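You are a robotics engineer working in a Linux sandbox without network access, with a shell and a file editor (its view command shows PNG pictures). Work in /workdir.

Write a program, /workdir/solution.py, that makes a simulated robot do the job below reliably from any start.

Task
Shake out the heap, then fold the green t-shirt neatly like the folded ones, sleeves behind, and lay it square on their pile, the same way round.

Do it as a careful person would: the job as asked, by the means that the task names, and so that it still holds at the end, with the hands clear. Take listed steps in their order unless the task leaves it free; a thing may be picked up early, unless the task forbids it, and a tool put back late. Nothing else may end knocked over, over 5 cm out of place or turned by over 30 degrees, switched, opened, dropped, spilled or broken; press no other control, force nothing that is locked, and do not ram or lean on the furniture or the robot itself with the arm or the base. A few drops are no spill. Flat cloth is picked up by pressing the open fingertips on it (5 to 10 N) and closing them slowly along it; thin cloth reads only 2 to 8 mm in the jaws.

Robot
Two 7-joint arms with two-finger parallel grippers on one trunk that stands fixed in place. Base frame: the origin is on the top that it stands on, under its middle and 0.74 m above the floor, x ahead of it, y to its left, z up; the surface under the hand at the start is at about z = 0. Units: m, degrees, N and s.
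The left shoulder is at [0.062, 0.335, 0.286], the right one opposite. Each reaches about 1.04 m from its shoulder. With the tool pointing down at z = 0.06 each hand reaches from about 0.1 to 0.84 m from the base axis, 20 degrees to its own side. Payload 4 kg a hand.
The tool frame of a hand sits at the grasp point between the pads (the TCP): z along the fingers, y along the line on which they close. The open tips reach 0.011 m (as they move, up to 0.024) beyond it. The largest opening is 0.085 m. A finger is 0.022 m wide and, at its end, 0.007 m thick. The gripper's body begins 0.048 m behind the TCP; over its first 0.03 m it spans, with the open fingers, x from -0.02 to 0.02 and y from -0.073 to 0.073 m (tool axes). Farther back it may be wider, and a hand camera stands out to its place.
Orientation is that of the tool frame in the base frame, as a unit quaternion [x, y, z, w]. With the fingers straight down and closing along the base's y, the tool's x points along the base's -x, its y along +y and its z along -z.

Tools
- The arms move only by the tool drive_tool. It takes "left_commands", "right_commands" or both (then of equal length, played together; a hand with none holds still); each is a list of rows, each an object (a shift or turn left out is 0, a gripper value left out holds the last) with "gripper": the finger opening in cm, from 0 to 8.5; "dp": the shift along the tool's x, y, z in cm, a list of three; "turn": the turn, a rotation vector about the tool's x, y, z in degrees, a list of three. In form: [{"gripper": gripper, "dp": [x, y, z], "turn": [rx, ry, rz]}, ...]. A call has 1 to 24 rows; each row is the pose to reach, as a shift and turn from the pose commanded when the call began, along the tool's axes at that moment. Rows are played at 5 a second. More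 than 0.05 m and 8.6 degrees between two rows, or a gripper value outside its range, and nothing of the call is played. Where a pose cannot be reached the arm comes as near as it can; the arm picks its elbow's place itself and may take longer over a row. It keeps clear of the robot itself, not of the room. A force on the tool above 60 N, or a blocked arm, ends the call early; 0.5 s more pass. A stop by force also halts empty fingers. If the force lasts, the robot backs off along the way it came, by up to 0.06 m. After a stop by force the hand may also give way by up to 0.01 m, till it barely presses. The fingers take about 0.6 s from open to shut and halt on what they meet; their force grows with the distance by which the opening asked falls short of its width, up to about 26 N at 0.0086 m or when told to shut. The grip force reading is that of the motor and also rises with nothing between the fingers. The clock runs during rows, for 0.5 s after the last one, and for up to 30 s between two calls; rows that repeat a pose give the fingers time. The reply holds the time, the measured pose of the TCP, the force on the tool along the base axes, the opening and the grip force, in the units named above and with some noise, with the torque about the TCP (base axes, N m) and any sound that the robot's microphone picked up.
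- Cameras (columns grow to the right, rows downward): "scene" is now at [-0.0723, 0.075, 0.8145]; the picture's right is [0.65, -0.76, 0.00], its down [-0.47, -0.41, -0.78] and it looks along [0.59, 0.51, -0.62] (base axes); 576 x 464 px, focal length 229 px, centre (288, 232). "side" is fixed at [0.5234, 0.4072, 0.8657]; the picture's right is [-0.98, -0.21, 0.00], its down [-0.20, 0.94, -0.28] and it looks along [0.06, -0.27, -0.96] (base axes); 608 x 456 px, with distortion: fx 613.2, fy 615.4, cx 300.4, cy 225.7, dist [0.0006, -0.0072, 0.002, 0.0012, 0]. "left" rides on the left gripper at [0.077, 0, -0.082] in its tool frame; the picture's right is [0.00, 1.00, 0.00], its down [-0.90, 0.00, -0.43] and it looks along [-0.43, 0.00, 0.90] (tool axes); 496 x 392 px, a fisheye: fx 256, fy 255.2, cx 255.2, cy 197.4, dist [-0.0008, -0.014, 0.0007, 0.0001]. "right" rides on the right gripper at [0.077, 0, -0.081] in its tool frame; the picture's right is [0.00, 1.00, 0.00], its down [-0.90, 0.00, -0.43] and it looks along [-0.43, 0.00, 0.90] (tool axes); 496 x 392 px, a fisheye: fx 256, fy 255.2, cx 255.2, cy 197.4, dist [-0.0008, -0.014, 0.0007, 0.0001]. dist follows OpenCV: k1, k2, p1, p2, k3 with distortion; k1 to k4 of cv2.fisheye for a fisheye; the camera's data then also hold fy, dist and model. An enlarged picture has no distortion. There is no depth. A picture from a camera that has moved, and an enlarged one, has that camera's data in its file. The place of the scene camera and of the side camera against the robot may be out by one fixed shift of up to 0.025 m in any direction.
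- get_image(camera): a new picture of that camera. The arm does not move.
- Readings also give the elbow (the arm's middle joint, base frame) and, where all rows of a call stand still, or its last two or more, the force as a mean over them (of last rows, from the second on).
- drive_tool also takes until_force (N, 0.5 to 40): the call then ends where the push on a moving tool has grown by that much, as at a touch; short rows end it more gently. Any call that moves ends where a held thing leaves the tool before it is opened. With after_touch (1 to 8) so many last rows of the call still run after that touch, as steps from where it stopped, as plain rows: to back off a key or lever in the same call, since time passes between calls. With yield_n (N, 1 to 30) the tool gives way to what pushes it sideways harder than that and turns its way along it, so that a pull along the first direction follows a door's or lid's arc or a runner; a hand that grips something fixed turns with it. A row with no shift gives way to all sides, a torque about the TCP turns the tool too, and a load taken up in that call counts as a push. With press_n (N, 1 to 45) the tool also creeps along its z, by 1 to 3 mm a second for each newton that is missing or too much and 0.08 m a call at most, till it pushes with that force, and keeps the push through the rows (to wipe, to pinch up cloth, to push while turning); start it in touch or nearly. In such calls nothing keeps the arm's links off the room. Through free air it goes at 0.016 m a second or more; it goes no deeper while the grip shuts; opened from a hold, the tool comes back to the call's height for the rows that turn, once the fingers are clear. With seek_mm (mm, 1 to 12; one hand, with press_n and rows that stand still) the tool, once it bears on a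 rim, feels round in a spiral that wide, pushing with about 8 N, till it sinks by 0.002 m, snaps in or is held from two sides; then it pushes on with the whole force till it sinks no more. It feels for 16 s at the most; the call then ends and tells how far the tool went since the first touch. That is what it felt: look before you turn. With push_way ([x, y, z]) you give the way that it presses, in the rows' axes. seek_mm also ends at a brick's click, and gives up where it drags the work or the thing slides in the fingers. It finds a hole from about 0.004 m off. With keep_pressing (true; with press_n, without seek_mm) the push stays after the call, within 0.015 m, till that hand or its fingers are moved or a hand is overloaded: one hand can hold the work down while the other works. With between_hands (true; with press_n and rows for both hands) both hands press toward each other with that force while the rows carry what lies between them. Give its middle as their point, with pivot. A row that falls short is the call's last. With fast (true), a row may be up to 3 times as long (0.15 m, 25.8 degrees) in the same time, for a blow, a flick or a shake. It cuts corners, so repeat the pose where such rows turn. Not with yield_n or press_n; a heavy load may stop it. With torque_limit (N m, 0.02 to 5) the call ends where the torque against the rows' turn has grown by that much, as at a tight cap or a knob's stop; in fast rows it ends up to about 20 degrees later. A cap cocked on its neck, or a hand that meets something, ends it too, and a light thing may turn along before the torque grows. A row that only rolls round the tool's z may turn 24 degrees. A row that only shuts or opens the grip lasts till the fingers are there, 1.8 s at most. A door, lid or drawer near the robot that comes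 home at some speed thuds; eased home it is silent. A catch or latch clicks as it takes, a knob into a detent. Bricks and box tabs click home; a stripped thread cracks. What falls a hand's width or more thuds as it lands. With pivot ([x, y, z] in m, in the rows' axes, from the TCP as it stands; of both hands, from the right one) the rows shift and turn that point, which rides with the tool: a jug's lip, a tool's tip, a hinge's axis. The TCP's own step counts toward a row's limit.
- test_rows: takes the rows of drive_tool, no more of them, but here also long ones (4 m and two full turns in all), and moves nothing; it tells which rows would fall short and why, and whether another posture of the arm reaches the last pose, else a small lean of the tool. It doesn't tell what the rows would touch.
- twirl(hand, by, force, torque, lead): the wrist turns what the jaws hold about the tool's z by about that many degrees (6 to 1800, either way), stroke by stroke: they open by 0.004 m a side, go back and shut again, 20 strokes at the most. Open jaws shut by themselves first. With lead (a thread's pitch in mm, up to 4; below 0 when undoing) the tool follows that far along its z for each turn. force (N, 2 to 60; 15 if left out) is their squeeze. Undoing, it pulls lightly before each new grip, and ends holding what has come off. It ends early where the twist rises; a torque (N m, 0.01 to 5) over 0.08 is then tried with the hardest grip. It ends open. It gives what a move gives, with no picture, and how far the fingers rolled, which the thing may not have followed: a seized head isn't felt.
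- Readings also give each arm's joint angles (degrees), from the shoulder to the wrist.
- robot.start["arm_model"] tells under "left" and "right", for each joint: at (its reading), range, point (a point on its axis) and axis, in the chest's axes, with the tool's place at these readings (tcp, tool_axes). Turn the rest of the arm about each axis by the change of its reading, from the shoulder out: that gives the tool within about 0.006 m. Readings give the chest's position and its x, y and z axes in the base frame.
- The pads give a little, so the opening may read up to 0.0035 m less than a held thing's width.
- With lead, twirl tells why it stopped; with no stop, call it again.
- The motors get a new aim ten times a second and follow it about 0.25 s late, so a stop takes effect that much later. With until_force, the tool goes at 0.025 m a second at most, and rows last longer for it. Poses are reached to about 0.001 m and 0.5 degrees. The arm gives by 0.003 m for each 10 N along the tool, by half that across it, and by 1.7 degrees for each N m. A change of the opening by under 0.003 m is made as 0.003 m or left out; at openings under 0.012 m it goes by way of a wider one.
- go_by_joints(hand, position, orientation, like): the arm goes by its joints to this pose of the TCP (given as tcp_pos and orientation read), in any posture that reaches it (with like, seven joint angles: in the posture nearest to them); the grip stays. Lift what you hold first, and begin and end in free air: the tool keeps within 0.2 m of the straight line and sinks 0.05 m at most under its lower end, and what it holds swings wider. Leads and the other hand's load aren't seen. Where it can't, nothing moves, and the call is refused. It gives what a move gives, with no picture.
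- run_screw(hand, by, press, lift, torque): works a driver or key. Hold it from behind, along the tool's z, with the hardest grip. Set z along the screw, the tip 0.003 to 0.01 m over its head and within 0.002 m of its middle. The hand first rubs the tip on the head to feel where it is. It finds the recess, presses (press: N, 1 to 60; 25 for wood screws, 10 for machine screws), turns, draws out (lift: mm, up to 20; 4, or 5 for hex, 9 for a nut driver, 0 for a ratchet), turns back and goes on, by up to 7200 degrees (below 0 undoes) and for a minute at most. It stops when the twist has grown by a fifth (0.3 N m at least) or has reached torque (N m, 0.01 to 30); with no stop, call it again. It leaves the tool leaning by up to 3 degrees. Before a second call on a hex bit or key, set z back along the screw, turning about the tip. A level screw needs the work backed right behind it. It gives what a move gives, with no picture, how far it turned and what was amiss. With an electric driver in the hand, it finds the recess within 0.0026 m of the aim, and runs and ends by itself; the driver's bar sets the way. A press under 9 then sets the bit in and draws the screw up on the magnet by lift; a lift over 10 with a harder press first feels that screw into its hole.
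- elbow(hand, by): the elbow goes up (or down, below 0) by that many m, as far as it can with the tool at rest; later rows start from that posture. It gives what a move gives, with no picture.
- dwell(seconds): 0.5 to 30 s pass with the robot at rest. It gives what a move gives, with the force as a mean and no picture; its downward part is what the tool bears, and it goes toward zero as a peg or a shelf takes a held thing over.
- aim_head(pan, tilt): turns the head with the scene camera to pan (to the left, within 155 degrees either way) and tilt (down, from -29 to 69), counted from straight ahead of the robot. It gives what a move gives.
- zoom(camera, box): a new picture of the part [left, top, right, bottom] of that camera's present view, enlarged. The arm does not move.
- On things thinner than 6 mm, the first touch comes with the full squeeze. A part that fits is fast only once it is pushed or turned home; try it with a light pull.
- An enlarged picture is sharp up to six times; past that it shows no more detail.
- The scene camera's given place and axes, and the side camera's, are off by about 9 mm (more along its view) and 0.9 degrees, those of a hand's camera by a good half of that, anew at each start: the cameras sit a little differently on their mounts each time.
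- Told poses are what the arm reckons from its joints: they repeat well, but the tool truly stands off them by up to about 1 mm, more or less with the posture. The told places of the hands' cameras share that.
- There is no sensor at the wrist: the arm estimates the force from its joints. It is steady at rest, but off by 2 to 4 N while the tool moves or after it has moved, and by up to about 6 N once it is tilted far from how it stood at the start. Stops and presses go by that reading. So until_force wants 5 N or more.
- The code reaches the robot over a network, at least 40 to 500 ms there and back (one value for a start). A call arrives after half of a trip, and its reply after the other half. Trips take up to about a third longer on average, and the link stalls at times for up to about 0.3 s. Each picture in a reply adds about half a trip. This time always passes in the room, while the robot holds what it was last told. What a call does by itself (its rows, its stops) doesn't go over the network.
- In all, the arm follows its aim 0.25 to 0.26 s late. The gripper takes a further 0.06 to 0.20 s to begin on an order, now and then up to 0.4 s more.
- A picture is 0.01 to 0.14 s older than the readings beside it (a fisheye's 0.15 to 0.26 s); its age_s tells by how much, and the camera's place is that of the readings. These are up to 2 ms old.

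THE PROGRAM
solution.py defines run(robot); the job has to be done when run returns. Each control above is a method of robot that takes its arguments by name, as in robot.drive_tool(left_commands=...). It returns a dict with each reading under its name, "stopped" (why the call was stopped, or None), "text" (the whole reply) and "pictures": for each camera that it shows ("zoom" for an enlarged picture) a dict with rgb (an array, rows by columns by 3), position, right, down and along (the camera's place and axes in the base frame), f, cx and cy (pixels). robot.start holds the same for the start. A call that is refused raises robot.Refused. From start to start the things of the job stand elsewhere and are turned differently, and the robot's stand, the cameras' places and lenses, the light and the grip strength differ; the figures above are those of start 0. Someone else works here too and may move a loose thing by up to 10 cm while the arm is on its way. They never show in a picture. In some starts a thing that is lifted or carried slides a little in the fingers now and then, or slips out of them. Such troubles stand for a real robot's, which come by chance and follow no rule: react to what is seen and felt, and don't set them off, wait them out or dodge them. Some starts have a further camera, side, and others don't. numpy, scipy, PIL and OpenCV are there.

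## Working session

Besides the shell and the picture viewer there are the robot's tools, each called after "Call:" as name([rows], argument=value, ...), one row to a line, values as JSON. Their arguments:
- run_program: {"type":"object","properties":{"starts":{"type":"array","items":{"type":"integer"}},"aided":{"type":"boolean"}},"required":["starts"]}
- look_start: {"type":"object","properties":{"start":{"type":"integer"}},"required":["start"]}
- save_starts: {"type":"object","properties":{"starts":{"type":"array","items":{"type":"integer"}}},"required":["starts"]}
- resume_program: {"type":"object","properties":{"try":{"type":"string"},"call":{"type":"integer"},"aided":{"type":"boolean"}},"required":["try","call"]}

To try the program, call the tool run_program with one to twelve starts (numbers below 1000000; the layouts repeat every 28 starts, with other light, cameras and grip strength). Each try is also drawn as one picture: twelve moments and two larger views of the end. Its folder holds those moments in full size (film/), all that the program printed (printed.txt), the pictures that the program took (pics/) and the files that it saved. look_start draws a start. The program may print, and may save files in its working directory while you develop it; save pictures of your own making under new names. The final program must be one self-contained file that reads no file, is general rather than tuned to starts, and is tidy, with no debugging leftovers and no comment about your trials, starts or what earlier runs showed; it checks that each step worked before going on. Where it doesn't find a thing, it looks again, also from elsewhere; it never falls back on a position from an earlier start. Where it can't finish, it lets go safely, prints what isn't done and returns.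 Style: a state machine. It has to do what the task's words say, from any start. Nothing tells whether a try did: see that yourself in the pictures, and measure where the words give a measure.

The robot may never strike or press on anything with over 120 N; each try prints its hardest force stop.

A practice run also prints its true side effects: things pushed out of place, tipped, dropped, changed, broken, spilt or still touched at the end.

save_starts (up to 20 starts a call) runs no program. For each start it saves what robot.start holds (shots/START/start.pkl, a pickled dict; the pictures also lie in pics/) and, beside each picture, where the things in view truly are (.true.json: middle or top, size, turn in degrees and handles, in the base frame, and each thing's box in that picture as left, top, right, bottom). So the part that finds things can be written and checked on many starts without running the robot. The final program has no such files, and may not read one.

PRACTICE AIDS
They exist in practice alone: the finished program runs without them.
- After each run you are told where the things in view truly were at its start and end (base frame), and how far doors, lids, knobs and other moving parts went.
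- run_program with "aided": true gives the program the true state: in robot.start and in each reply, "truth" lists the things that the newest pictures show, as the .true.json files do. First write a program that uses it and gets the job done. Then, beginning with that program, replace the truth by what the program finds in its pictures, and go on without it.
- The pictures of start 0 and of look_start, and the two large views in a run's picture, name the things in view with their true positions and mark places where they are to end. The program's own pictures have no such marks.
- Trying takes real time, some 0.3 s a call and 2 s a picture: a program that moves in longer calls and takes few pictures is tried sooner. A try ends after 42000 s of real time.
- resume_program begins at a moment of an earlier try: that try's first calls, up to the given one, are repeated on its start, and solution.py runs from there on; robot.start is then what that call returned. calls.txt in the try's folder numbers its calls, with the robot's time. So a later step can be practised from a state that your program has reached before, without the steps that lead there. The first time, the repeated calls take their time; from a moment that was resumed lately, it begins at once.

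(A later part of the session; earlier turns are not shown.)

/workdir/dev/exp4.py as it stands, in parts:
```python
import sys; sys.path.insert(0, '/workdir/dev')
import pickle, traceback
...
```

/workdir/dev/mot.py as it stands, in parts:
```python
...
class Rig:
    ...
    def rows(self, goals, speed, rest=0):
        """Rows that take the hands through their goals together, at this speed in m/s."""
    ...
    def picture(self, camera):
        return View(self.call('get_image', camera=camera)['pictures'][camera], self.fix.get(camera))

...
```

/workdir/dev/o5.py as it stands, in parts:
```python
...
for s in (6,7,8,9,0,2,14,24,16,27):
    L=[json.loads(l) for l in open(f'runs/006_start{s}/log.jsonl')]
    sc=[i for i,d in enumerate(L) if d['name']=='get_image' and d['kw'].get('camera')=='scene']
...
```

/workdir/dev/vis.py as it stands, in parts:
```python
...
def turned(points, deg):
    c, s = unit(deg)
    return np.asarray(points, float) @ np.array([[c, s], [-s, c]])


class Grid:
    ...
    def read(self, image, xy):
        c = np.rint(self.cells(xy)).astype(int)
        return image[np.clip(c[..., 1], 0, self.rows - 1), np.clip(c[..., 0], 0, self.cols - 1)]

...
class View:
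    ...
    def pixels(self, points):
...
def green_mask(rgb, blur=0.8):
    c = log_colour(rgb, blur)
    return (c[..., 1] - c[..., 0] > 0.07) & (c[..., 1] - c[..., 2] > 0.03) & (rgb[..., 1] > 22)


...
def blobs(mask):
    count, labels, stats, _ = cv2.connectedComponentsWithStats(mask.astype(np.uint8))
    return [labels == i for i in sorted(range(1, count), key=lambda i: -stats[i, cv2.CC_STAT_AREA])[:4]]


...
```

Call:
run_program(starts=[6,0,7,24,8,2,9,14,1,19,27,11], aided=true)

```text
start 6: the program ran to its end; ended at 112 s after 46 calls; force stops 0; side effects: none; picture: runs/011_start6/film.png
truly, at the start (base frame, m): green t-shirt middle [0.59, -0.135, 0.032], its own corners (two of the hem, then the upper outer ends) [[0.667, -0.153, 0.001], [0.595, -0.14, 0.001], [0.57, -0.026, 0.001], [0.62, -0.224, 0.001]], the middle of its top edge [0.516, -0.089, 0.005], 21% lying open; folded yellow t-shirt middle [0.578, 0.179, 0.037], turned -180.0 degrees; folded red t-shirt middle [0.581, 0.18, 0.016], turned 178.0 degrees; laundry tray middle [0.581, 0.182, 0.007], turned 179.0 degrees
truly, at the end (base frame, m): green t-shirt middle [0.409, -0.161, 0.004], its own corners (two of the hem, then the upper outer ends) [[0.147, -0.095, 0.005], [0.37, 0.108, 0.008], [0.652, -0.08, 0.005], [0.307, -0.405, 0.007]], the middle of its top edge [0.548, -0.306, 0.002], 98% lying open; folded yellow t-shirt middle [0.578, 0.179, 0.037], turned -180.0 degrees; folded red t-shirt middle [0.581, 0.18, 0.016], turned 178.0 degrees; laundry tray middle [0.581, 0.182, 0.007], turned 179.0 degrees
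truly, parts that move: brown carton back top flap turns from 90 (shut) to 0 (open) degrees: 0 at the start, 0 to 0 on the way, 0 at the end
FAILED fold_sides the right arm fell short
FAILED fold_sides the right arm fell short
FAILED inspect the left arm fell short
end 112.3

start 0: the program ran to its end; ended at 206 s after 96 calls; force stops 0; side effects: child tee is still touched; picture: runs/011_start0/film.png
truly, at the start (base frame, m): green t-shirt middle [0.623, 0.316, 0.032], its own corners (two of the hem, then the upper outer ends) [[0.69, 0.359, 0.001], [0.63, 0.316, 0.001], [0.531, 0.377, 0.001], [0.709, 0.276, 0.001]], the middle of its top edge [0.539, 0.294, 0.005], 21% lying open; folded yellow t-shirt middle [0.403, 0.537, 0.037], turned -129.0 degrees; folded red t-shirt middle [0.408, 0.542, 0.016], turned -131.0 degrees; laundry tray middle [0.402, 0.541, 0.007], turned -130.0 degrees
truly, at the end (base frame, m): green t-shirt middle [0.42, 0.517, 0.065], its own corners (two of the hem, then the upper outer ends) [[0.514, 0.509, 0.05], [0.46, 0.46, 0.056], [0.458, 0.411, 0.014], [0.425, 0.487, 0.064]], the middle of its top edge [0.464, 0.451, 0.052], 24% lying open; folded yellow t-shirt middle [0.403, 0.537, 0.037], turned -129.0 degrees; folded red t-shirt middle [0.408, 0.542, 0.016], turned -131.0 degrees; laundry tray middle [0.402, 0.541, 0.007], turned -130.0 degrees
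FAILED stack the left arm fell short
end 205.5

start 7: the program ran to its end; ended at 203 s after 88 calls; force stops 0; side effects: none; picture: runs/011_start7/film.png
truly, at the start (base frame, m): green t-shirt middle [0.595, -0.12, 0.032], its own corners (two of the hem, then the upper outer ends) [[0.673, -0.106, 0.001], [0.602, -0.123, 0.001], [0.534, -0.028, 0.001], [0.659, -0.19, 0.001]], the middle of its top edge [0.509, -0.108, 0.005], 21% lying open; folded yellow t-shirt middle [0.55, 0.201, 0.037], turned -177.0 degrees; folded red t-shirt middle [0.554, 0.201, 0.016], turned -180.0 degrees; laundry tray middle [0.553, 0.204, 0.007], turned -178.0 degrees
truly, at the end (base frame, m): green t-shirt middle [0.552, 0.265, 0.055], its own corners (two of the hem, then the upper outer ends) [[0.659, 0.201, 0.012], [0.485, 0.201, 0.066], [0.49, 0.127, 0.055], [0.528, 0.252, 0.057]], the middle of its top edge [0.543, 0.18, 0.049], 29% lying open; folded yellow t-shirt middle [0.55, 0.201, 0.037], turned -177.0 degrees; folded red t-shirt middle [0.554, 0.201, 0.016], turned -180.0 degrees; laundry tray middle [0.553, 0.204, 0.007], turned -178.0 degrees
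end 202.0

start 24: the program ran to its end; ended at 265 s after 111 calls; force stops 0; side effects: none; picture: runs/011_start24/film.png
truly, at the start (base frame, m): green t-shirt middle [0.642, 0.404, 0.032], its own corners (two of the hem, then the upper outer ends) [[0.669, 0.479, 0.001], [0.648, 0.409, 0.001], [0.531, 0.398, 0.001], [0.734, 0.425, 0.001]], the middle of its top edge [0.588, 0.336, 0.005], 21% lying open; folded yellow t-shirt middle [0.424, 0.598, 0.037], turned -137.0 degrees; folded red t-shirt middle [0.424, 0.6, 0.016], turned -139.0 degrees; laundry tray middle [0.424, 0.602, 0.007], turned -138.0 degrees
truly, at the end (base frame, m): green t-shirt middle [0.405, 0.617, 0.063], its own corners (two of the hem, then the upper outer ends) [[0.534, 0.579, 0.059], [0.441, 0.503, 0.052], [0.431, 0.588, 0.064], [0.382, 0.579, 0.075]], the middle of its top edge [0.481, 0.542, 0.049], 26% lying open; folded yellow t-shirt middle [0.424, 0.598, 0.037], turned -137.0 degrees; folded red t-shirt middle [0.424, 0.6, 0.016], turned -139.0 degrees; laundry tray middle [0.424, 0.602, 0.007], turned -138.0 degrees
end 264.7

start 8: the program ran to its end; ended at 197 s after 88 calls; force stops 0; side effects: none; picture: runs/011_start8/film.png
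truly, at the start (base frame, m): green t-shirt middle [0.561, -0.124, 0.032], its own corners (two of the hem, then the upper outer ends) [[0.638, -0.105, 0.001], [0.568, -0.126, 0.001], [0.494, -0.036, 0.001], [0.629, -0.189, 0.001]], the middle of its top edge [0.474, -0.117, 0.005], 21% lying open; folded yellow t-shirt middle [0.572, 0.185, 0.037], turned 180.0 degrees; folded red t-shirt middle [0.574, 0.187, 0.016], turned 177.0 degrees; laundry tray middle [0.575, 0.188, 0.007], turned 178.0 degrees
truly, at the end (base frame, m): green t-shirt middle [0.573, 0.242, 0.063], its own corners (two of the hem, then the upper outer ends) [[0.661, 0.151, 0.061], [0.475, 0.134, 0.047], [0.579, 0.217, 0.072], [0.578, 0.192, 0.062]], the middle of its top edge [0.552, 0.158, 0.052], 27% lying open; folded yellow t-shirt middle [0.572, 0.185, 0.037], turned 180.0 degrees; folded red t-shirt middle [0.574, 0.187, 0.016], turned 177.0 degrees; laundry tray middle [0.575, 0.188, 0.007], turned 178.0 degrees
end 196.0

start 2: the program ran to its end; ended at 192 s after 76 calls; force stops 0; side effects: child tee is still touched; picture: runs/011_start2/film.png
truly, at the start (base frame, m): green t-shirt middle [0.56, 0.33, 0.032], its own corners (two of the hem, then the upper outer ends) [[0.631, 0.365, 0.001], [0.567, 0.329, 0.001], [0.475, 0.401, 0.001], [0.641, 0.281, 0.001]], the middle of its top edge [0.474, 0.317, 0.005], 20% lying open; folded yellow t-shirt middle [0.295, 0.582, 0.037], turned -130.0 degrees; folded red t-shirt middle [0.3, 0.586, 0.016], turned -132.0 degrees; laundry tray middle [0.295, 0.586, 0.007], turned -131.0 degrees
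truly, at the end (base frame, m): green t-shirt middle [0.553, 0.042, 0.172], its own corners (two of the hem, then the upper outer ends) [[0.567, -0.056, 0.085], [0.497, -0.102, 0.332], [0.533, 0.086, 0.061], [0.641, 0.18, 0.33]], the middle of its top edge [0.572, 0.169, 0.09], 24% lying open
FAILED spread the left arm fell short
FAILED fold_hem the left arm fell short
FAILED shake_out the left arm fell short
end 191.4

start 9: the program ran to its end; ended at 197 s after 88 calls; force stops 0; side effects: none; picture: runs/011_start9/film.png
truly, at the start (base frame, m): green t-shirt middle [0.546, -0.122, 0.032], its own corners (two of the hem, then the upper outer ends) [[0.623, -0.14, 0.001], [0.551, -0.127, 0.001], [0.526, -0.013, 0.001], [0.576, -0.211, 0.001]], the middle of its top edge [0.472, -0.076, 0.005], 21% lying open; folded yellow t-shirt middle [0.556, 0.208, 0.037], turned -173.0 degrees; folded red t-shirt middle [0.564, 0.208, 0.016], turned -175.0 degrees; laundry tray middle [0.559, 0.211, 0.007], turned -174.0 degrees
truly, at the end (base frame, m): green t-shirt middle [0.545, 0.266, 0.059], its own corners (two of the hem, then the upper outer ends) [[0.63, 0.176, 0.049], [0.494, 0.19, 0.051], [0.57, 0.295, 0.065], [0.591, 0.142, 0.051]], the middle of its top edge [0.571, 0.195, 0.049], 28% lying open; folded yellow t-shirt middle [0.556, 0.208, 0.037], turned -173.0 degrees; folded red t-shirt middle [0.564, 0.208, 0.016], turned -175.0 degrees; laundry tray middle [0.559, 0.211, 0.007], turned -174.0 degrees
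end 196.4

start 14: the program ran to its end; ended at 234 s after 95 calls; force stops 0; side effects: none; picture: runs/011_start14/film.png
truly, at the start (base frame, m): green t-shirt middle [0.546, 0.431, 0.032], its own corners (two of the hem, then the upper outer ends) [[0.617, 0.467, 0.001], [0.554, 0.43, 0.001], [0.461, 0.502, 0.001], [0.627, 0.382, 0.001]], the middle of its top edge [0.46, 0.418, 0.005], 20% lying open; folded yellow t-shirt middle [0.326, 0.643, 0.037], turned -134.0 degrees; folded red t-shirt middle [0.327, 0.646, 0.016], turned -136.0 degrees; laundry tray middle [0.326, 0.647, 0.007], turned -135.0 degrees
truly, at the end (base frame, m): green t-shirt middle [0.315, 0.651, 0.067], its own corners (two of the hem, then the upper outer ends) [[0.449, 0.638, 0.051], [0.338, 0.545, 0.049], [0.334, 0.669, 0.062], [0.463, 0.622, 0.037]], the middle of its top edge [0.364, 0.63, 0.049], 27% lying open; folded yellow t-shirt middle [0.324, 0.642, 0.037], turned -133.0 degrees; folded red t-shirt middle [0.325, 0.646, 0.016], turned -136.0 degrees; laundry tray middle [0.324, 0.647, 0.007], turned -135.0 degrees
end 233.6

start 1: the program ran to its end; ended at 223 s after 96 calls; force stops 0; side effects: tee tray was pushed out of place; picture: runs/011_start1/film.png
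truly, at the start (base frame, m): green t-shirt middle [0.482, -0.464, 0.032], its own corners (two of the hem, then the upper outer ends) [[0.534, -0.524, 0.001], [0.483, -0.471, 0.001], [0.53, -0.365, 0.001], [0.454, -0.554, 0.001]], the middle of its top edge [0.449, -0.383, 0.005], 20% lying open
truly, at the end (base frame, m): green t-shirt middle [0.389, -0.122, 0.007], its own corners (two of the hem, then the upper outer ends) [[0.143, -0.08, 0.006], [0.285, 0.081, 0.002], [0.549, -0.002, 0.009], [0.455, -0.17, 0.022]], the middle of its top edge [0.531, -0.238, 0.014], 77% lying open; folded yellow t-shirt middle [0.64, -0.263, 0.037], turned 141.0 degrees; laundry tray middle [0.626, -0.259, 0.007], turned 126.0 degrees; folded red t-shirt middle [0.651, -0.253, 0.016], turned 134.0 degrees
FAILED fold_hem the left arm fell short
end 222.7

start 19: the program ran to its end; ended at 124 s after 53 calls; force stops 0; side effects: none; picture: runs/011_start19/film.png
truly, at the start (base frame, m): green t-shirt middle [0.592, 0.318, 0.032], its own corners (two of the hem, then the upper outer ends) [[0.661, 0.357, 0.001], [0.599, 0.318, 0.001], [0.504, 0.384, 0.001], [0.675, 0.273, 0.001]], the middle of its top edge [0.507, 0.301, 0.005], 21% lying open; folded yellow t-shirt middle [0.354, 0.587, 0.037], turned -133.0 degrees; folded red t-shirt middle [0.355, 0.59, 0.016], turned -136.0 degrees; laundry tray middle [0.354, 0.591, 0.007], turned -134.0 degrees
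truly, at the end (base frame, m): green t-shirt middle [0.409, 0.139, 0.005], its own corners (two of the hem, then the upper outer ends) [[0.383, -0.126, 0.014], [0.154, 0.081, 0.016], [0.373, 0.338, 0.023], [0.653, 0.074, 0.007]], the middle of its top edge [0.534, 0.296, 0.006], 93% lying open
FAILED fold_sides the left arm fell short
FAILED inspect the left arm fell short
FAILED inspect the left arm fell short
end 123.7

start 27: the program ran to its end; ended at 232 s after 86 calls; force stops 1, the hardest at 108 N; side effects: none; picture: runs/011_start27/film.png
truly, at the start (base frame, m): green t-shirt middle [0.433, -0.469, 0.032], its own corners (two of the hem, then the upper outer ends) [[0.474, -0.536, 0.001], [0.433, -0.476, 0.001], [0.497, -0.379, 0.001], [0.391, -0.553, 0.001]], the middle of its top edge [0.414, -0.384, 0.005], 21% lying open; folded yellow t-shirt middle [0.632, -0.235, 0.037], turned 133.0 degrees; folded red t-shirt middle [0.633, -0.234, 0.016], turned 130.0 degrees; laundry tray middle [0.636, -0.235, 0.007], turned 131.0 degrees
truly, at the end (base frame, m): green t-shirt middle [0.369, -0.006, 0.007], its own corners (two of the hem, then the upper outer ends) [[0.466, 0.032, 0.006], [0.443, -0.217, 0.036], [0.592, 0.035, 0.001], [0.119, 0.089, 0.016]], the middle of its top edge [0.364, 0.166, 0.002], 63% lying open
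FAILED fold_hem the right hand holds no cloth
FAILED spread stopped in row 19 (right hand): the force on the tool passed its limit at 108 N (the readings are from after the stop); the commanded pose is now the measured one
end 231.1

start 11: the program ran to its end; ended at 308 s after 119 calls; force stops 0; side effects: none; picture: runs/011_start11/film.png
truly, at the start (base frame, m): green t-shirt middle [0.6, 0.398, 0.032], its own corners (two of the hem, then the upper outer ends) [[0.659, 0.452, 0.001], [0.608, 0.4, 0.001], [0.5, 0.444, 0.001], [0.692, 0.373, 0.001]], the middle of its top edge [0.521, 0.363, 0.005], 21% lying open; folded yellow t-shirt middle [0.352, 0.636, 0.037], turned -142.0 degrees; folded red t-shirt middle [0.349, 0.635, 0.016], turned -144.0 degrees; laundry tray middle [0.352, 0.64, 0.007], turned -143.0 degrees
truly, at the end (base frame, m): green t-shirt middle [0.316, 0.678, 0.062], its own corners (two of the hem, then the upper outer ends) [[0.406, 0.653, 0.049], [0.36, 0.622, 0.051], [0.348, 0.574, 0.052], [0.437, 0.697, 0.017]], the middle of its top edge [0.376, 0.628, 0.062], 25% lying open; folded yellow t-shirt middle [0.351, 0.636, 0.037], turned -142.0 degrees; folded red t-shirt middle [0.349, 0.635, 0.016], turned -144.0 degrees; laundry tray middle [0.352, 0.64, 0.007], turned -143.0 degrees
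end 307.1
```

```bash
cd /workdir; for s in 6 0 7 24 8 2 9 14 1 19 27 11; do echo "=== $s"; grep -E "^(START|STATE|FAILED|PLAN|PULL|FIX|PILE|mark|SPAN)" runs/011_start$s/debug.txt | cut -c1-130 | tr '\n' ';' | sed 's/STATE //g'; echo; done
```

```text
=== 6
START 6 deep 0.022 sweep 0.0 tilt 0;survey 0.0;PILE call 4 0.961 [0.581 0.18 ] 272.011 err [0.003 0.001] 2.011;inspect 19.6;shake_out 22.0;PLAN 0.068 [ 0.335 -0.195] 0.0 -1;SPAN 0.464;inspect 50.9;calibrate 54.8;FIX [2.251 2.609 0.335 0.93  0.752 1.378];PILE call 25 0.951 [0.578 0.178] 272.243 err [ 0.    -0.001] 2.243;inspect 66.9;spread 69.3;PLAN 0.017 [0.26 0.  ] -50.0 final reversed span 0.301 {-1: -0.28147876929457505, 1: 0.04};inspect 94.8;mark 0.702 face_up False sleeves [-0.245  0.332] [0.253 0.344];fold_sides 98.2;FAILED fold_sides the right arm fell short;inspect 104.7;mark 0.563 face_up False sleeves [-0.244  0.333] [0.252 0.343];fold_sides 107.1;FAILED fold_sides the right arm fell short;inspect 111.6;FAILED inspect the left arm fell short;
=== 0
START 0 deep 0.022 sweep 0.03 tilt 0;survey 0.0;PILE call 4 0.884 [0.409 0.536] 321.999 err [ 0.006 -0.001] 0.999;inspect 18.7;shake_out 20.5;<lambda> 20.5;PULL 0.059 left [0.536 0.377] [0.485 0.135] 89.323;inspect 32.7;shake_out 35.9;PLAN 0.074 [0.275 0.135] -20.0 -1;SPAN 0.401;inspect 63.6;calibrate 66.9;FIX [-2.47   0.537  7.274 -5.035 -3.258  1.585];PILE call 33 0.757 [0.403 0.538] 321.888 err [-0.     0.001] 0.888;inspect 78.8;spread 81.2;PLAN 0.07 [ 0.35  -0.105] 80.0 swap reversed span 0.287 {-1: -0.21555754357252616, 1: 0.04};inspect 107.2;mark 2.121 face_up True sleeves [-0.193  0.344] [0.191 0.329];spread 110.1;PLAN 0.072 [ 0.305 -0.09 ] 50.0 final reversed span 0.287 {-1: 0.04, 1: 0.03772537144873811};inspect 137.5;mark 0.957 face_up False sleeves [-0.182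  0.358] [0.198 0.353];fold_sides 140.5;fold_hem 168.8;PILE call 87 0.733 [0.401 0.536] 322.009 err [-0.002 -0.001] 1.009;stack 190.3;FAILED stack the left arm fell short;
=== 7
START 7 deep 0.029 sweep 0.0 tilt 35;survey 0.0;PILE call 4 0.852 [0.545 0.2  ] 274.143 err [-0.005 -0.001] 1.143;inspect 20.7;shake_out 22.8;PLAN 0.067 [ 0.32 -0.18] 0.0 -1;SPAN 0.406;inspect 54.7;calibrate 58.3;FIX [ 1.584 -4.965 -2.2   -1.674 -7.015  5.209];PILE call 25 0.867 [0.55  0.199] 273.88 err [-0.    -0.002] 0.88;inspect 72.2;spread 74.8;PLAN 0.044 [0.26  0.015] -40.0 final reversed span 0.287 {-1: -0.2615735315274177, 1: 0.04};inspect 100.7;mark 0.785 face_up False sleeves [-0.193  0.354] [0.236 0.332];fold_sides 103.9;fold_hem 140.5;PILE call 66 0.86 [0.55  0.199] 273.785 err [-0.    -0.002] 0.785;stack 166.6;
=== 24
START 24 deep 0.029 sweep 0.0 tilt 0;survey 0.0;PILE call 4 0.884 [0.421 0.6  ] 314.611 err [-0.003  0.002] 1.611;inspect 19.4;shake_out 21.3;<lambda> 21.3;PULL 0.06 left [0.532 0.398] [0.44  0.225] 49.968;inspect 34.5;shake_out 37.1;PLAN 0.074 [0.26 0.21] -20.0 -1;SPAN 0.4;inspect 66.8;calibrate 70.6;FIX [ 1.56  -1.995 -6.126 -0.914  2.591  2.861];PILE call 33 0.955 [0.425 0.599] 314.591 err [0.001 0.001] 1.591;inspect 85.2;spread 87.9;PLAN 0.039 [ 0.335 -0.06 ] 80.0 swap reversed span 0.291 {-1: -0.18376157795114373, 1: 0.04};inspect 116.7;mark 2.427 face_up True sleeves [-0.242  0.337] [0.231 0.323];spread 120.2;PLAN 0.064 [ 0.29  -0.045] 50.0 final reversed span 0.293 {-1: 0.03497541813066929, 1: 0.03497541813066929};inspect 147.9;mark 0.936 face_up False sleeves [-0.235  0.339] [0.249 0.332];fold_sides 151.1;fold_hem 186.6;PILE call 87 0.954 [0.425 0.598] 314.536 err [0.001 0.   ] 1.536;stack 215.0;
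=== 8
START 8 deep 0.022 sweep 0.03 tilt 0;survey 0.0;PILE call 4 0.956 [0.569 0.189] 271.125 err [-0.003  0.004] 1.125;inspect 20.0;shake_out 22.0;PLAN 0.068 [ 0.335 -0.18 ] 0.0 -1;SPAN 0.419;inspect 49.9;calibrate 52.9;FIX [ 4.264 -2.04   0.288  0.31  -2.629  3.954];PILE call 25 0.949 [0.571 0.184] 271.035 err [-0.001 -0.001] 1.035;inspect 67.1;spread 70.2;PLAN 0.015 [0.275 0.015] -40.0 final reversed span 0.291 {-1: -0.2719167432541929, 1: 0.04};inspect 98.8;mark 0.834 face_up False sleeves [-0.24   0.336] [0.19 0.36];fold_sides 102.3;fold_hem 135.7;PILE call 66 0.944 [0.571 0.184] 270.952 err [-0.001 -0.001] 0.952;stack 159.1;
=== 2
START 2 deep 0.022 sweep 0.0 tilt 35;survey 0.0;PILE call 4 0.938 [0.29  0.581] 321.233 err [-0.005 -0.001] 1.233;inspect 19.7;shake_out 22.2;PLAN 0.072 [0.32  0.255] -40.0 -1;SPAN 0.408;inspect 52.8;calibrate 56.8;FIX [-0.329 -7.765  0.041 -8.388  8.124 -1.038];PILE call 25 0.912 [0.295 0.581] 321.532 err [-0.    -0.001] 1.532;inspect 71.3;spread 73.8;PLAN 0.036 [ 0.29 -0.03] 50.0 final reversed span 0.289 {-1: -0.1444298523993514, 1: 0.04};FAILED spread the left arm fell short;inspect 100.0;mark 0.961 face_up False sleeves [-0.229  0.322] [0.193 0.36 ];fold_sides 103.4;fold_hem 139.9;FAILED fold_hem the left arm fell short;inspect 145.1;spread 148.2;PLAN 0.007 [ 0.29 -0.03] 50.0 final same span 0.392 {-1: 0.04, 1: -0.04875399083946712};inspect 174.9;shake_out 178.5;PLAN 0.072 [0.32  0.255] -40.0 -1;FAILED shake_out the left arm fell short;
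=== 9
START 9 deep 0.029 sweep 0.0 tilt 0;survey 0.0;PILE call 4 0.955 [0.554 0.212] 278.845 err [-0.002  0.004] 1.845;inspect 20.4;shake_out 22.6;PLAN 0.068 [ 0.335 -0.165] 0.0 -1;SPAN 0.417;inspect 48.9;calibrate 51.7;FIX [ 5.431 -6.745 15.965  2.858 -7.372 16.443];PILE call 25 0.805 [0.556 0.207] 278.088 err [-0.    -0.001] 1.088;inspect 65.3;spread 67.7;PLAN 0.044 [0.26  0.015] -40.0 final reversed span 0.284 {-1: -0.26567984152891994, 1: 0.04};inspect 96.5;mark 0.828 face_up False sleeves [-0.241  0.319] [0.194 0.346];fold_sides 99.1;fold_hem 134.7;PILE call 66 0.785 [0.555 0.207] 278.053 err [-0.001 -0.001] 1.053;stack 156.6;
=== 14
START 14 deep 0.029 sweep 0.03 tilt 0;survey 0.0;PILE call 4 0.96 [0.32 0.64] 316.804 err [-0.006 -0.003] 0.804;inspect 20.9;shake_out 23.0;<lambda> 23.0;PULL 0.057 left [0.634 0.383] [0.5  0.18] -42.062;inspect 40.6;shake_out 43.4;PLAN 0.071 [0.29  0.255] -40.0 -1;SPAN 0.412;inspect 73.7;calibrate 77.5;FIX [-0.608 -7.599  3.997 -1.421  6.15  -1.93 ];PILE call 33 0.931 [0.325 0.643] 317.132 err [-0.001  0.   ] 1.132;inspect 93.4;spread 95.9;PLAN 0.013 [0.26 0.  ] 50.0 final reversed span 0.287 {-1: -0.11464993551285609, 1: 0.04};inspect 125.6;mark 0.771 face_up False sleeves [-0.195  0.358] [0.194 0.362];fold_sides 129.0;fold_hem 163.9;PILE call 75 0.933 [0.325 0.643] 317.031 err [-0.001  0.   ] 1.031;stack 189.7;tray 216.3;
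=== 1
START 1 deep 0.022 sweep 0.0 tilt 35;survey 0.0;PILE call 4 0.931 [ 0.674 -0.281] 228.925 err [-0.003 -0.005] 0.925;inspect 19.1;shake_out 21.4;PLAN 0.06 [ 0.515 -0.15 ] 150.0 1;SPAN 0.465;inspect 52.3;calibrate 55.6;FIX [-5.112 -3.027  0.285  2.3   -1.928  1.648];PILE call 26 0.904 [ 0.64  -0.242] 216.687 err [-0.001  0.002] 0.687;inspect 68.7;spread 70.9;PLAN -0.021 [ 0.32  -0.225] 60.0 swap reversed span 0.413 {-1: -0.2897581921460174, 1: 0.04};inspect 98.2;spread 101.5;PLAN 0.003 [ 0.26  -0.195] 60.0 final reversed span 0.288 {-1: -0.055396961281761144, 1: 0.04};inspect 123.3;mark 1.042 face_up False sleeves [-0.24   0.335] [0.222 0.327];fold_sides 126.4;fold_hem 159.5;FAILED fold_hem the left arm fell short;inspect 165.0;spread 168.5;PLAN -0.024 [ 0.32 -0.21] 60.0 swap reversed span 0.394 {-1: -0.21569816393969868, 1: 0.04};inspect 192.3;spread 195.5;PLAN -0.096 [ 0.305 -0.21 ] 60.0 final reversed span 0.393 {-1: 0.004807852259744366, 1: 0.005838700113725115};
=== 19
START 19 deep 0.022 sweep 0.0 tilt 0;survey 0.0;PILE call 4 0.959 [0.359 0.584] 318.007 err [ 0.005 -0.003] 1.007;inspect 18.8;shake_out 21.2;<lambda> 21.2;PULL 0.06 left [0.693 0.264] [0.545 0.105] -51.807;inspect 32.9;shake_out 35.5;PLAN 0.073 [0.26 0.18] -20.0 -1;SPAN 0.445;inspect 66.9;calibrate 69.7;FIX [ -2.818 -10.631  27.005  -8.381  -2.822  -8.326];PILE call 33 0.565 [0.348 0.588] 142.06 err [-0.006  0.001] -174.94;inspect 82.9;spread 85.2;PLAN 0.064 [ 0.275 -0.015] 50.0 final reversed span 0.283 {-1: -0.21687891869973397, 1: 0.04};inspect 112.9;mark 1.228 face_up False sleeves [-0.179  0.333] [0.234 0.312];fold_sides 116.2;FAILED fold_sides the left arm fell short;inspect 121.1;FAILED inspect the left arm fell short;inspect 122.8;FAILED inspect the left arm fell short;
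=== 27
START 27 deep 0.029 sweep 0.03 tilt 0;survey 0.0;PILE call 4 0.96 [ 0.633 -0.242] 223.868 err [ 0.001 -0.007] 0.868;inspect 19.5;shake_out 21.3;PLAN 0.051 [0.29 0.06] -40.0 -1;SPAN 0.421;inspect 51.1;calibrate 54.6;FIX [ -6.806  -1.853  -2.839  -2.163 -19.421  48.508];PILE call 25 0.968 [ 0.633 -0.233] 220.988 err [0.001 0.002] -2.012;inspect 69.2;spread 71.2;PLAN 0.016 [ 0.275 -0.195] 60.0 final reversed span 0.299 {-1: -0.20121173915203242, 1: 0.04};inspect 102.1;mark 0.998 face_up False sleeves [-0.192  0.363] [0.244 0.335];fold_sides 106.0;fold_hem 144.1;FAILED fold_hem the right hand holds no cloth;inspect 161.3;spread 166.0;PLAN -0.128 [ 0.305 -0.21 ] 60.0 final same span 0.406 {-1: 0.0256, 1: -0.1038552675119086};FAILED spread stopped in row 19 (right hand): the force on the tool passed its limit at 108 N (the readings are from after the sto;inspect 192.1;shake_out 196.4;PLAN 0.038 [ 0.29  -0.075] 40.0 -1;SPAN 0.465;inspect 227.5;shake_out 231.1;
=== 11
START 11 deep 0.029 sweep 0.0 tilt 35;survey 0.0;PILE call 4 0.944 [0.342 0.636] 309.277 err [-0.01 -0.  ] 1.277;inspect 20.8;shake_out 23.5;<lambda> 23.5;PULL 0.059 left [0.494 0.453] [0.455 0.21 ] 80.086;inspect 39.0;shake_out 42.5;PLAN 0.072 [0.29  0.255] -40.0 -1;SPAN 0.405;inspect 78.3;calibrate 82.5;FIX [ 6.016 -6.798  2.205 -1.464  2.26   1.372];PILE call 33 0.89 [0.351 0.635] 309.378 err [-0.001 -0.001] 1.378;inspect 97.0;spread 99.6;PLAN -0.005 [ 0.335 -0.03 ] 90.0 swap reversed span 0.291 {-1: -0.09995134129758011, 1: 0.04};inspect 131.7;mark 2.237 face_up True sleeves [-0.243  0.334] [0.237 0.326];spread 135.5;PLAN 0.04 [0.26 0.  ] 50.0 final reversed span 0.29 {-1: 0.034089394999978206, 1: 0.034089394999978206};inspect 166.7;mark 0.934 face_up False sleeves [-0.2    0.356] [0.193 0.356];fold_sides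 170.4;fold_hem 214.0;PILE call 87 0.89 [0.351 0.635] 309.33 err [-0.001 -0.001] 1.33;stack 241.5;
```

```bash
cd /workdir; cat > dev/zs.py <<'EOF'
import sys, glob, re, cv2, numpy as np
# usage: zs.py out run cols width starts... : the LOOK pictures of each start, tagged
out,run,cols,W=sys.argv[1],sys.argv[2],int(sys.argv[3]),int(sys.argv[4]); rows=[]
for s in sys.argv[5:]:
    d=f'runs/{run}_start{s}'; ims=[]
    for tag,n in re.findall(r'^LOOK (.*?) call (\d+)',open(d+'/debug.txt').read(),re.M):
        f=glob.glob(f'{d}/pics/{int(n):03d}_zoom.png')
        if not f: continue
        im=cv2.imread(f[0]); k=W/max(im.shape[:2]); im=cv2.resize(im,None,fx=k,fy=k,interpolation=cv2.INTER_AREA)[:W,:W]
        im=cv2.copyMakeBorder(im,0,W-im.shape[0],0,W-im.shape[1],cv2.BORDER_CONSTANT)
        cv2.putText(im,f'{s} #{n} {tag}',(3,14),0,0.5,(255,0,0),2); ims.append(im)
    ims=ims[1:][-cols:]
    rows.append(np.hstack(ims+[np.zeros((W,W,3),np.uint8)]*(cols-len(ims))))
cv2.imwrite(out,np.vstack(rows))
EOF
python3 dev/zs.py view/a.jpg 011 7 280 0 7 24 8; python3 dev/zs.py view/b.jpg 011 7 280 9 14 11 2;  python3 dev/zs.py view/c.jpg 011 7 280 6 19 1 27
```

```text
(no output)
```

View /workdir/view/a.jpg

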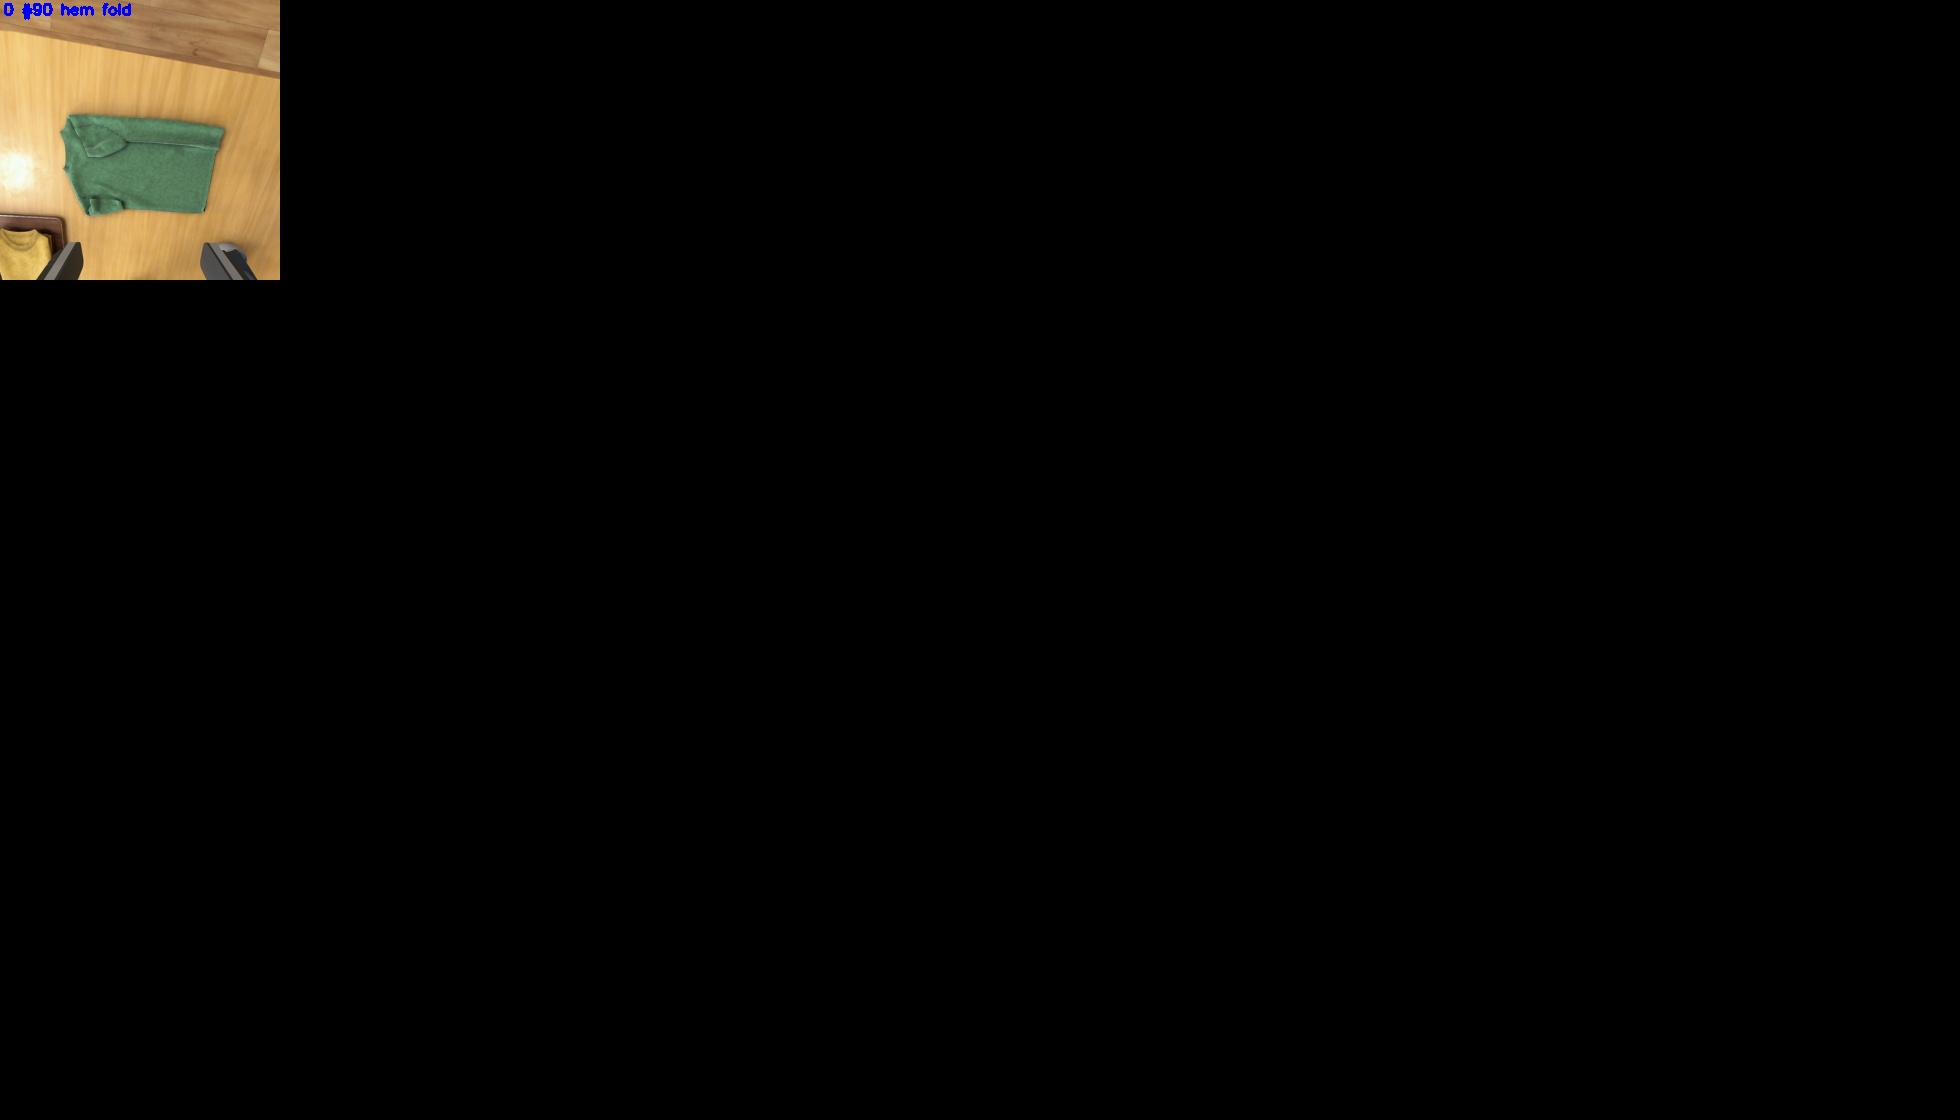

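```bash
cd /workdir; cat > dev/data.py <<'EOF'
import sys; sys.path.insert(0,'/workdir/dev')
import json, glob, os, re, numpy as np, cv2
from vis import *
from geo import loadpic
def calls(run): return [json.loads(l) for l in open(run+'/log.jsonl')]
def files(run):
    """call number -> picture file"""
    L=[d for d in calls(run) if d['name'] in ('zoom','get_image')]
    fs=[f for f in sorted(glob.glob(run+'/pics/*.png')) if not os.path.basename(f).startswith('000')]
    assert len(fs)==len(L),(len(fs),len(L))
    return {d['n']:f for d,f in zip(L,fs)}
def truth(run,n):
    out={}
    for d in calls(run)[:n]:
        t=d['rep'].get('truth'); t=t.get('things') if isinstance(t,dict) else t
        out.update({x['name']:x for x in t or []})
    return out
def looks(run):
    F=files(run)
    return [(tag,int(n),F[int(n)]) for tag,n in re.findall(r'^LOOK (.*?) call (\d+)',open(run+'/debug.txt').read(),re.M)]
def rect(view, c, deg, half, res, z):
    n=int(2*half/res); u=(np.arange(n)-n/2)*res
    X,Y=np.meshgrid(u,-u)
    xy=np.asarray(c)[:2]+turned(np.dstack([X,Y]),deg-90)
    uv=view.pixels(np.dstack([xy,np.full(X.shape,z)])).astype(np.float32)
    return cv2.remap(view.rgb,uv[...,0],uv[...,1],cv2.INTER_CUBIC)
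def marks(im,half,res,step=0.05):
    im=im.copy(); n=im.shape[0]
    for a in np.arange(-0.3,0.31,step):
        for b in np.arange(-0.3,0.31,step):
            cv2.circle(im,(int(round(n/2+a/res)),int(round(n/2+b/res))),1 if abs(a)>1e-6 and abs(b)>1e-6 else 2,(255,0,0),-1)
    return im
def sheet(ims,cols,out):
    ims=list(ims)
    while len(ims)%cols: ims.append(ims[0]*0)
    cv2.imwrite(out,np.vstack([np.hstack(ims[k:k+cols]) for k in range(0,len(ims),cols)])[:,:,::-1])
def tile(f,W,label,crop=True):
    im=cv2.imread(f)[:,:,::-1].copy()
    if crop:
        b=blobs(green_mask(im))
        if b:
            ys,xs=np.nonzero(b[0]); h=int(max(np.ptp(xs),np.ptp(ys))*0.5*1.12+22); cx,cy=(xs.min()+xs.max())//2,(ys.min()+ys.max())//2
            im=cv2.copyMakeBorder(im,400,400,400,400,cv2.BORDER_CONSTANT)[400+cy-h:400+cy+h,400+cx-h:400+cx+h]
    k=W/max(im.shape[:2]); im=cv2.resize(im,None,fx=k,fy=k,interpolation=cv2.INTER_AREA if k<1 else cv2.INTER_CUBIC)[:W,:W]
    im=cv2.copyMakeBorder(im,0,W-im.shape[0],0,W-im.shape[1],cv2.BORDER_CONSTANT)
    cv2.putText(im,label,(3,14),0,0.5,(0,0,255),2); return im
EOF
cat > dev/zs.py <<'EOF'
from data import *
# usage: zs.py out run cols width starts... : the last LOOK pictures of each start, tagged
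out,run,cols,W=sys.argv[1],sys.argv[2],int(sys.argv[3]),int(sys.argv[4]); ims=[]
for s in sys.argv[5:]:
    row=[tile(f,W,f'{s} #{n} {tag}') for tag,n,f in looks(f'runs/{run}_start{s}')[1:][-cols:]]
    ims+=row+[np.zeros((W,W,3),np.uint8)]*(cols-len(row))
sheet(ims,cols,out)
EOF
python3 dev/zs.py view/a.jpg 011 7 280 0 7 24 8; python3 dev/zs.py view/b.jpg 011 7 280 9 14 11 2;  python3 dev/zs.py view/c.jpg 011 8 245 6 19 1 27
```

```text
(no output)
```

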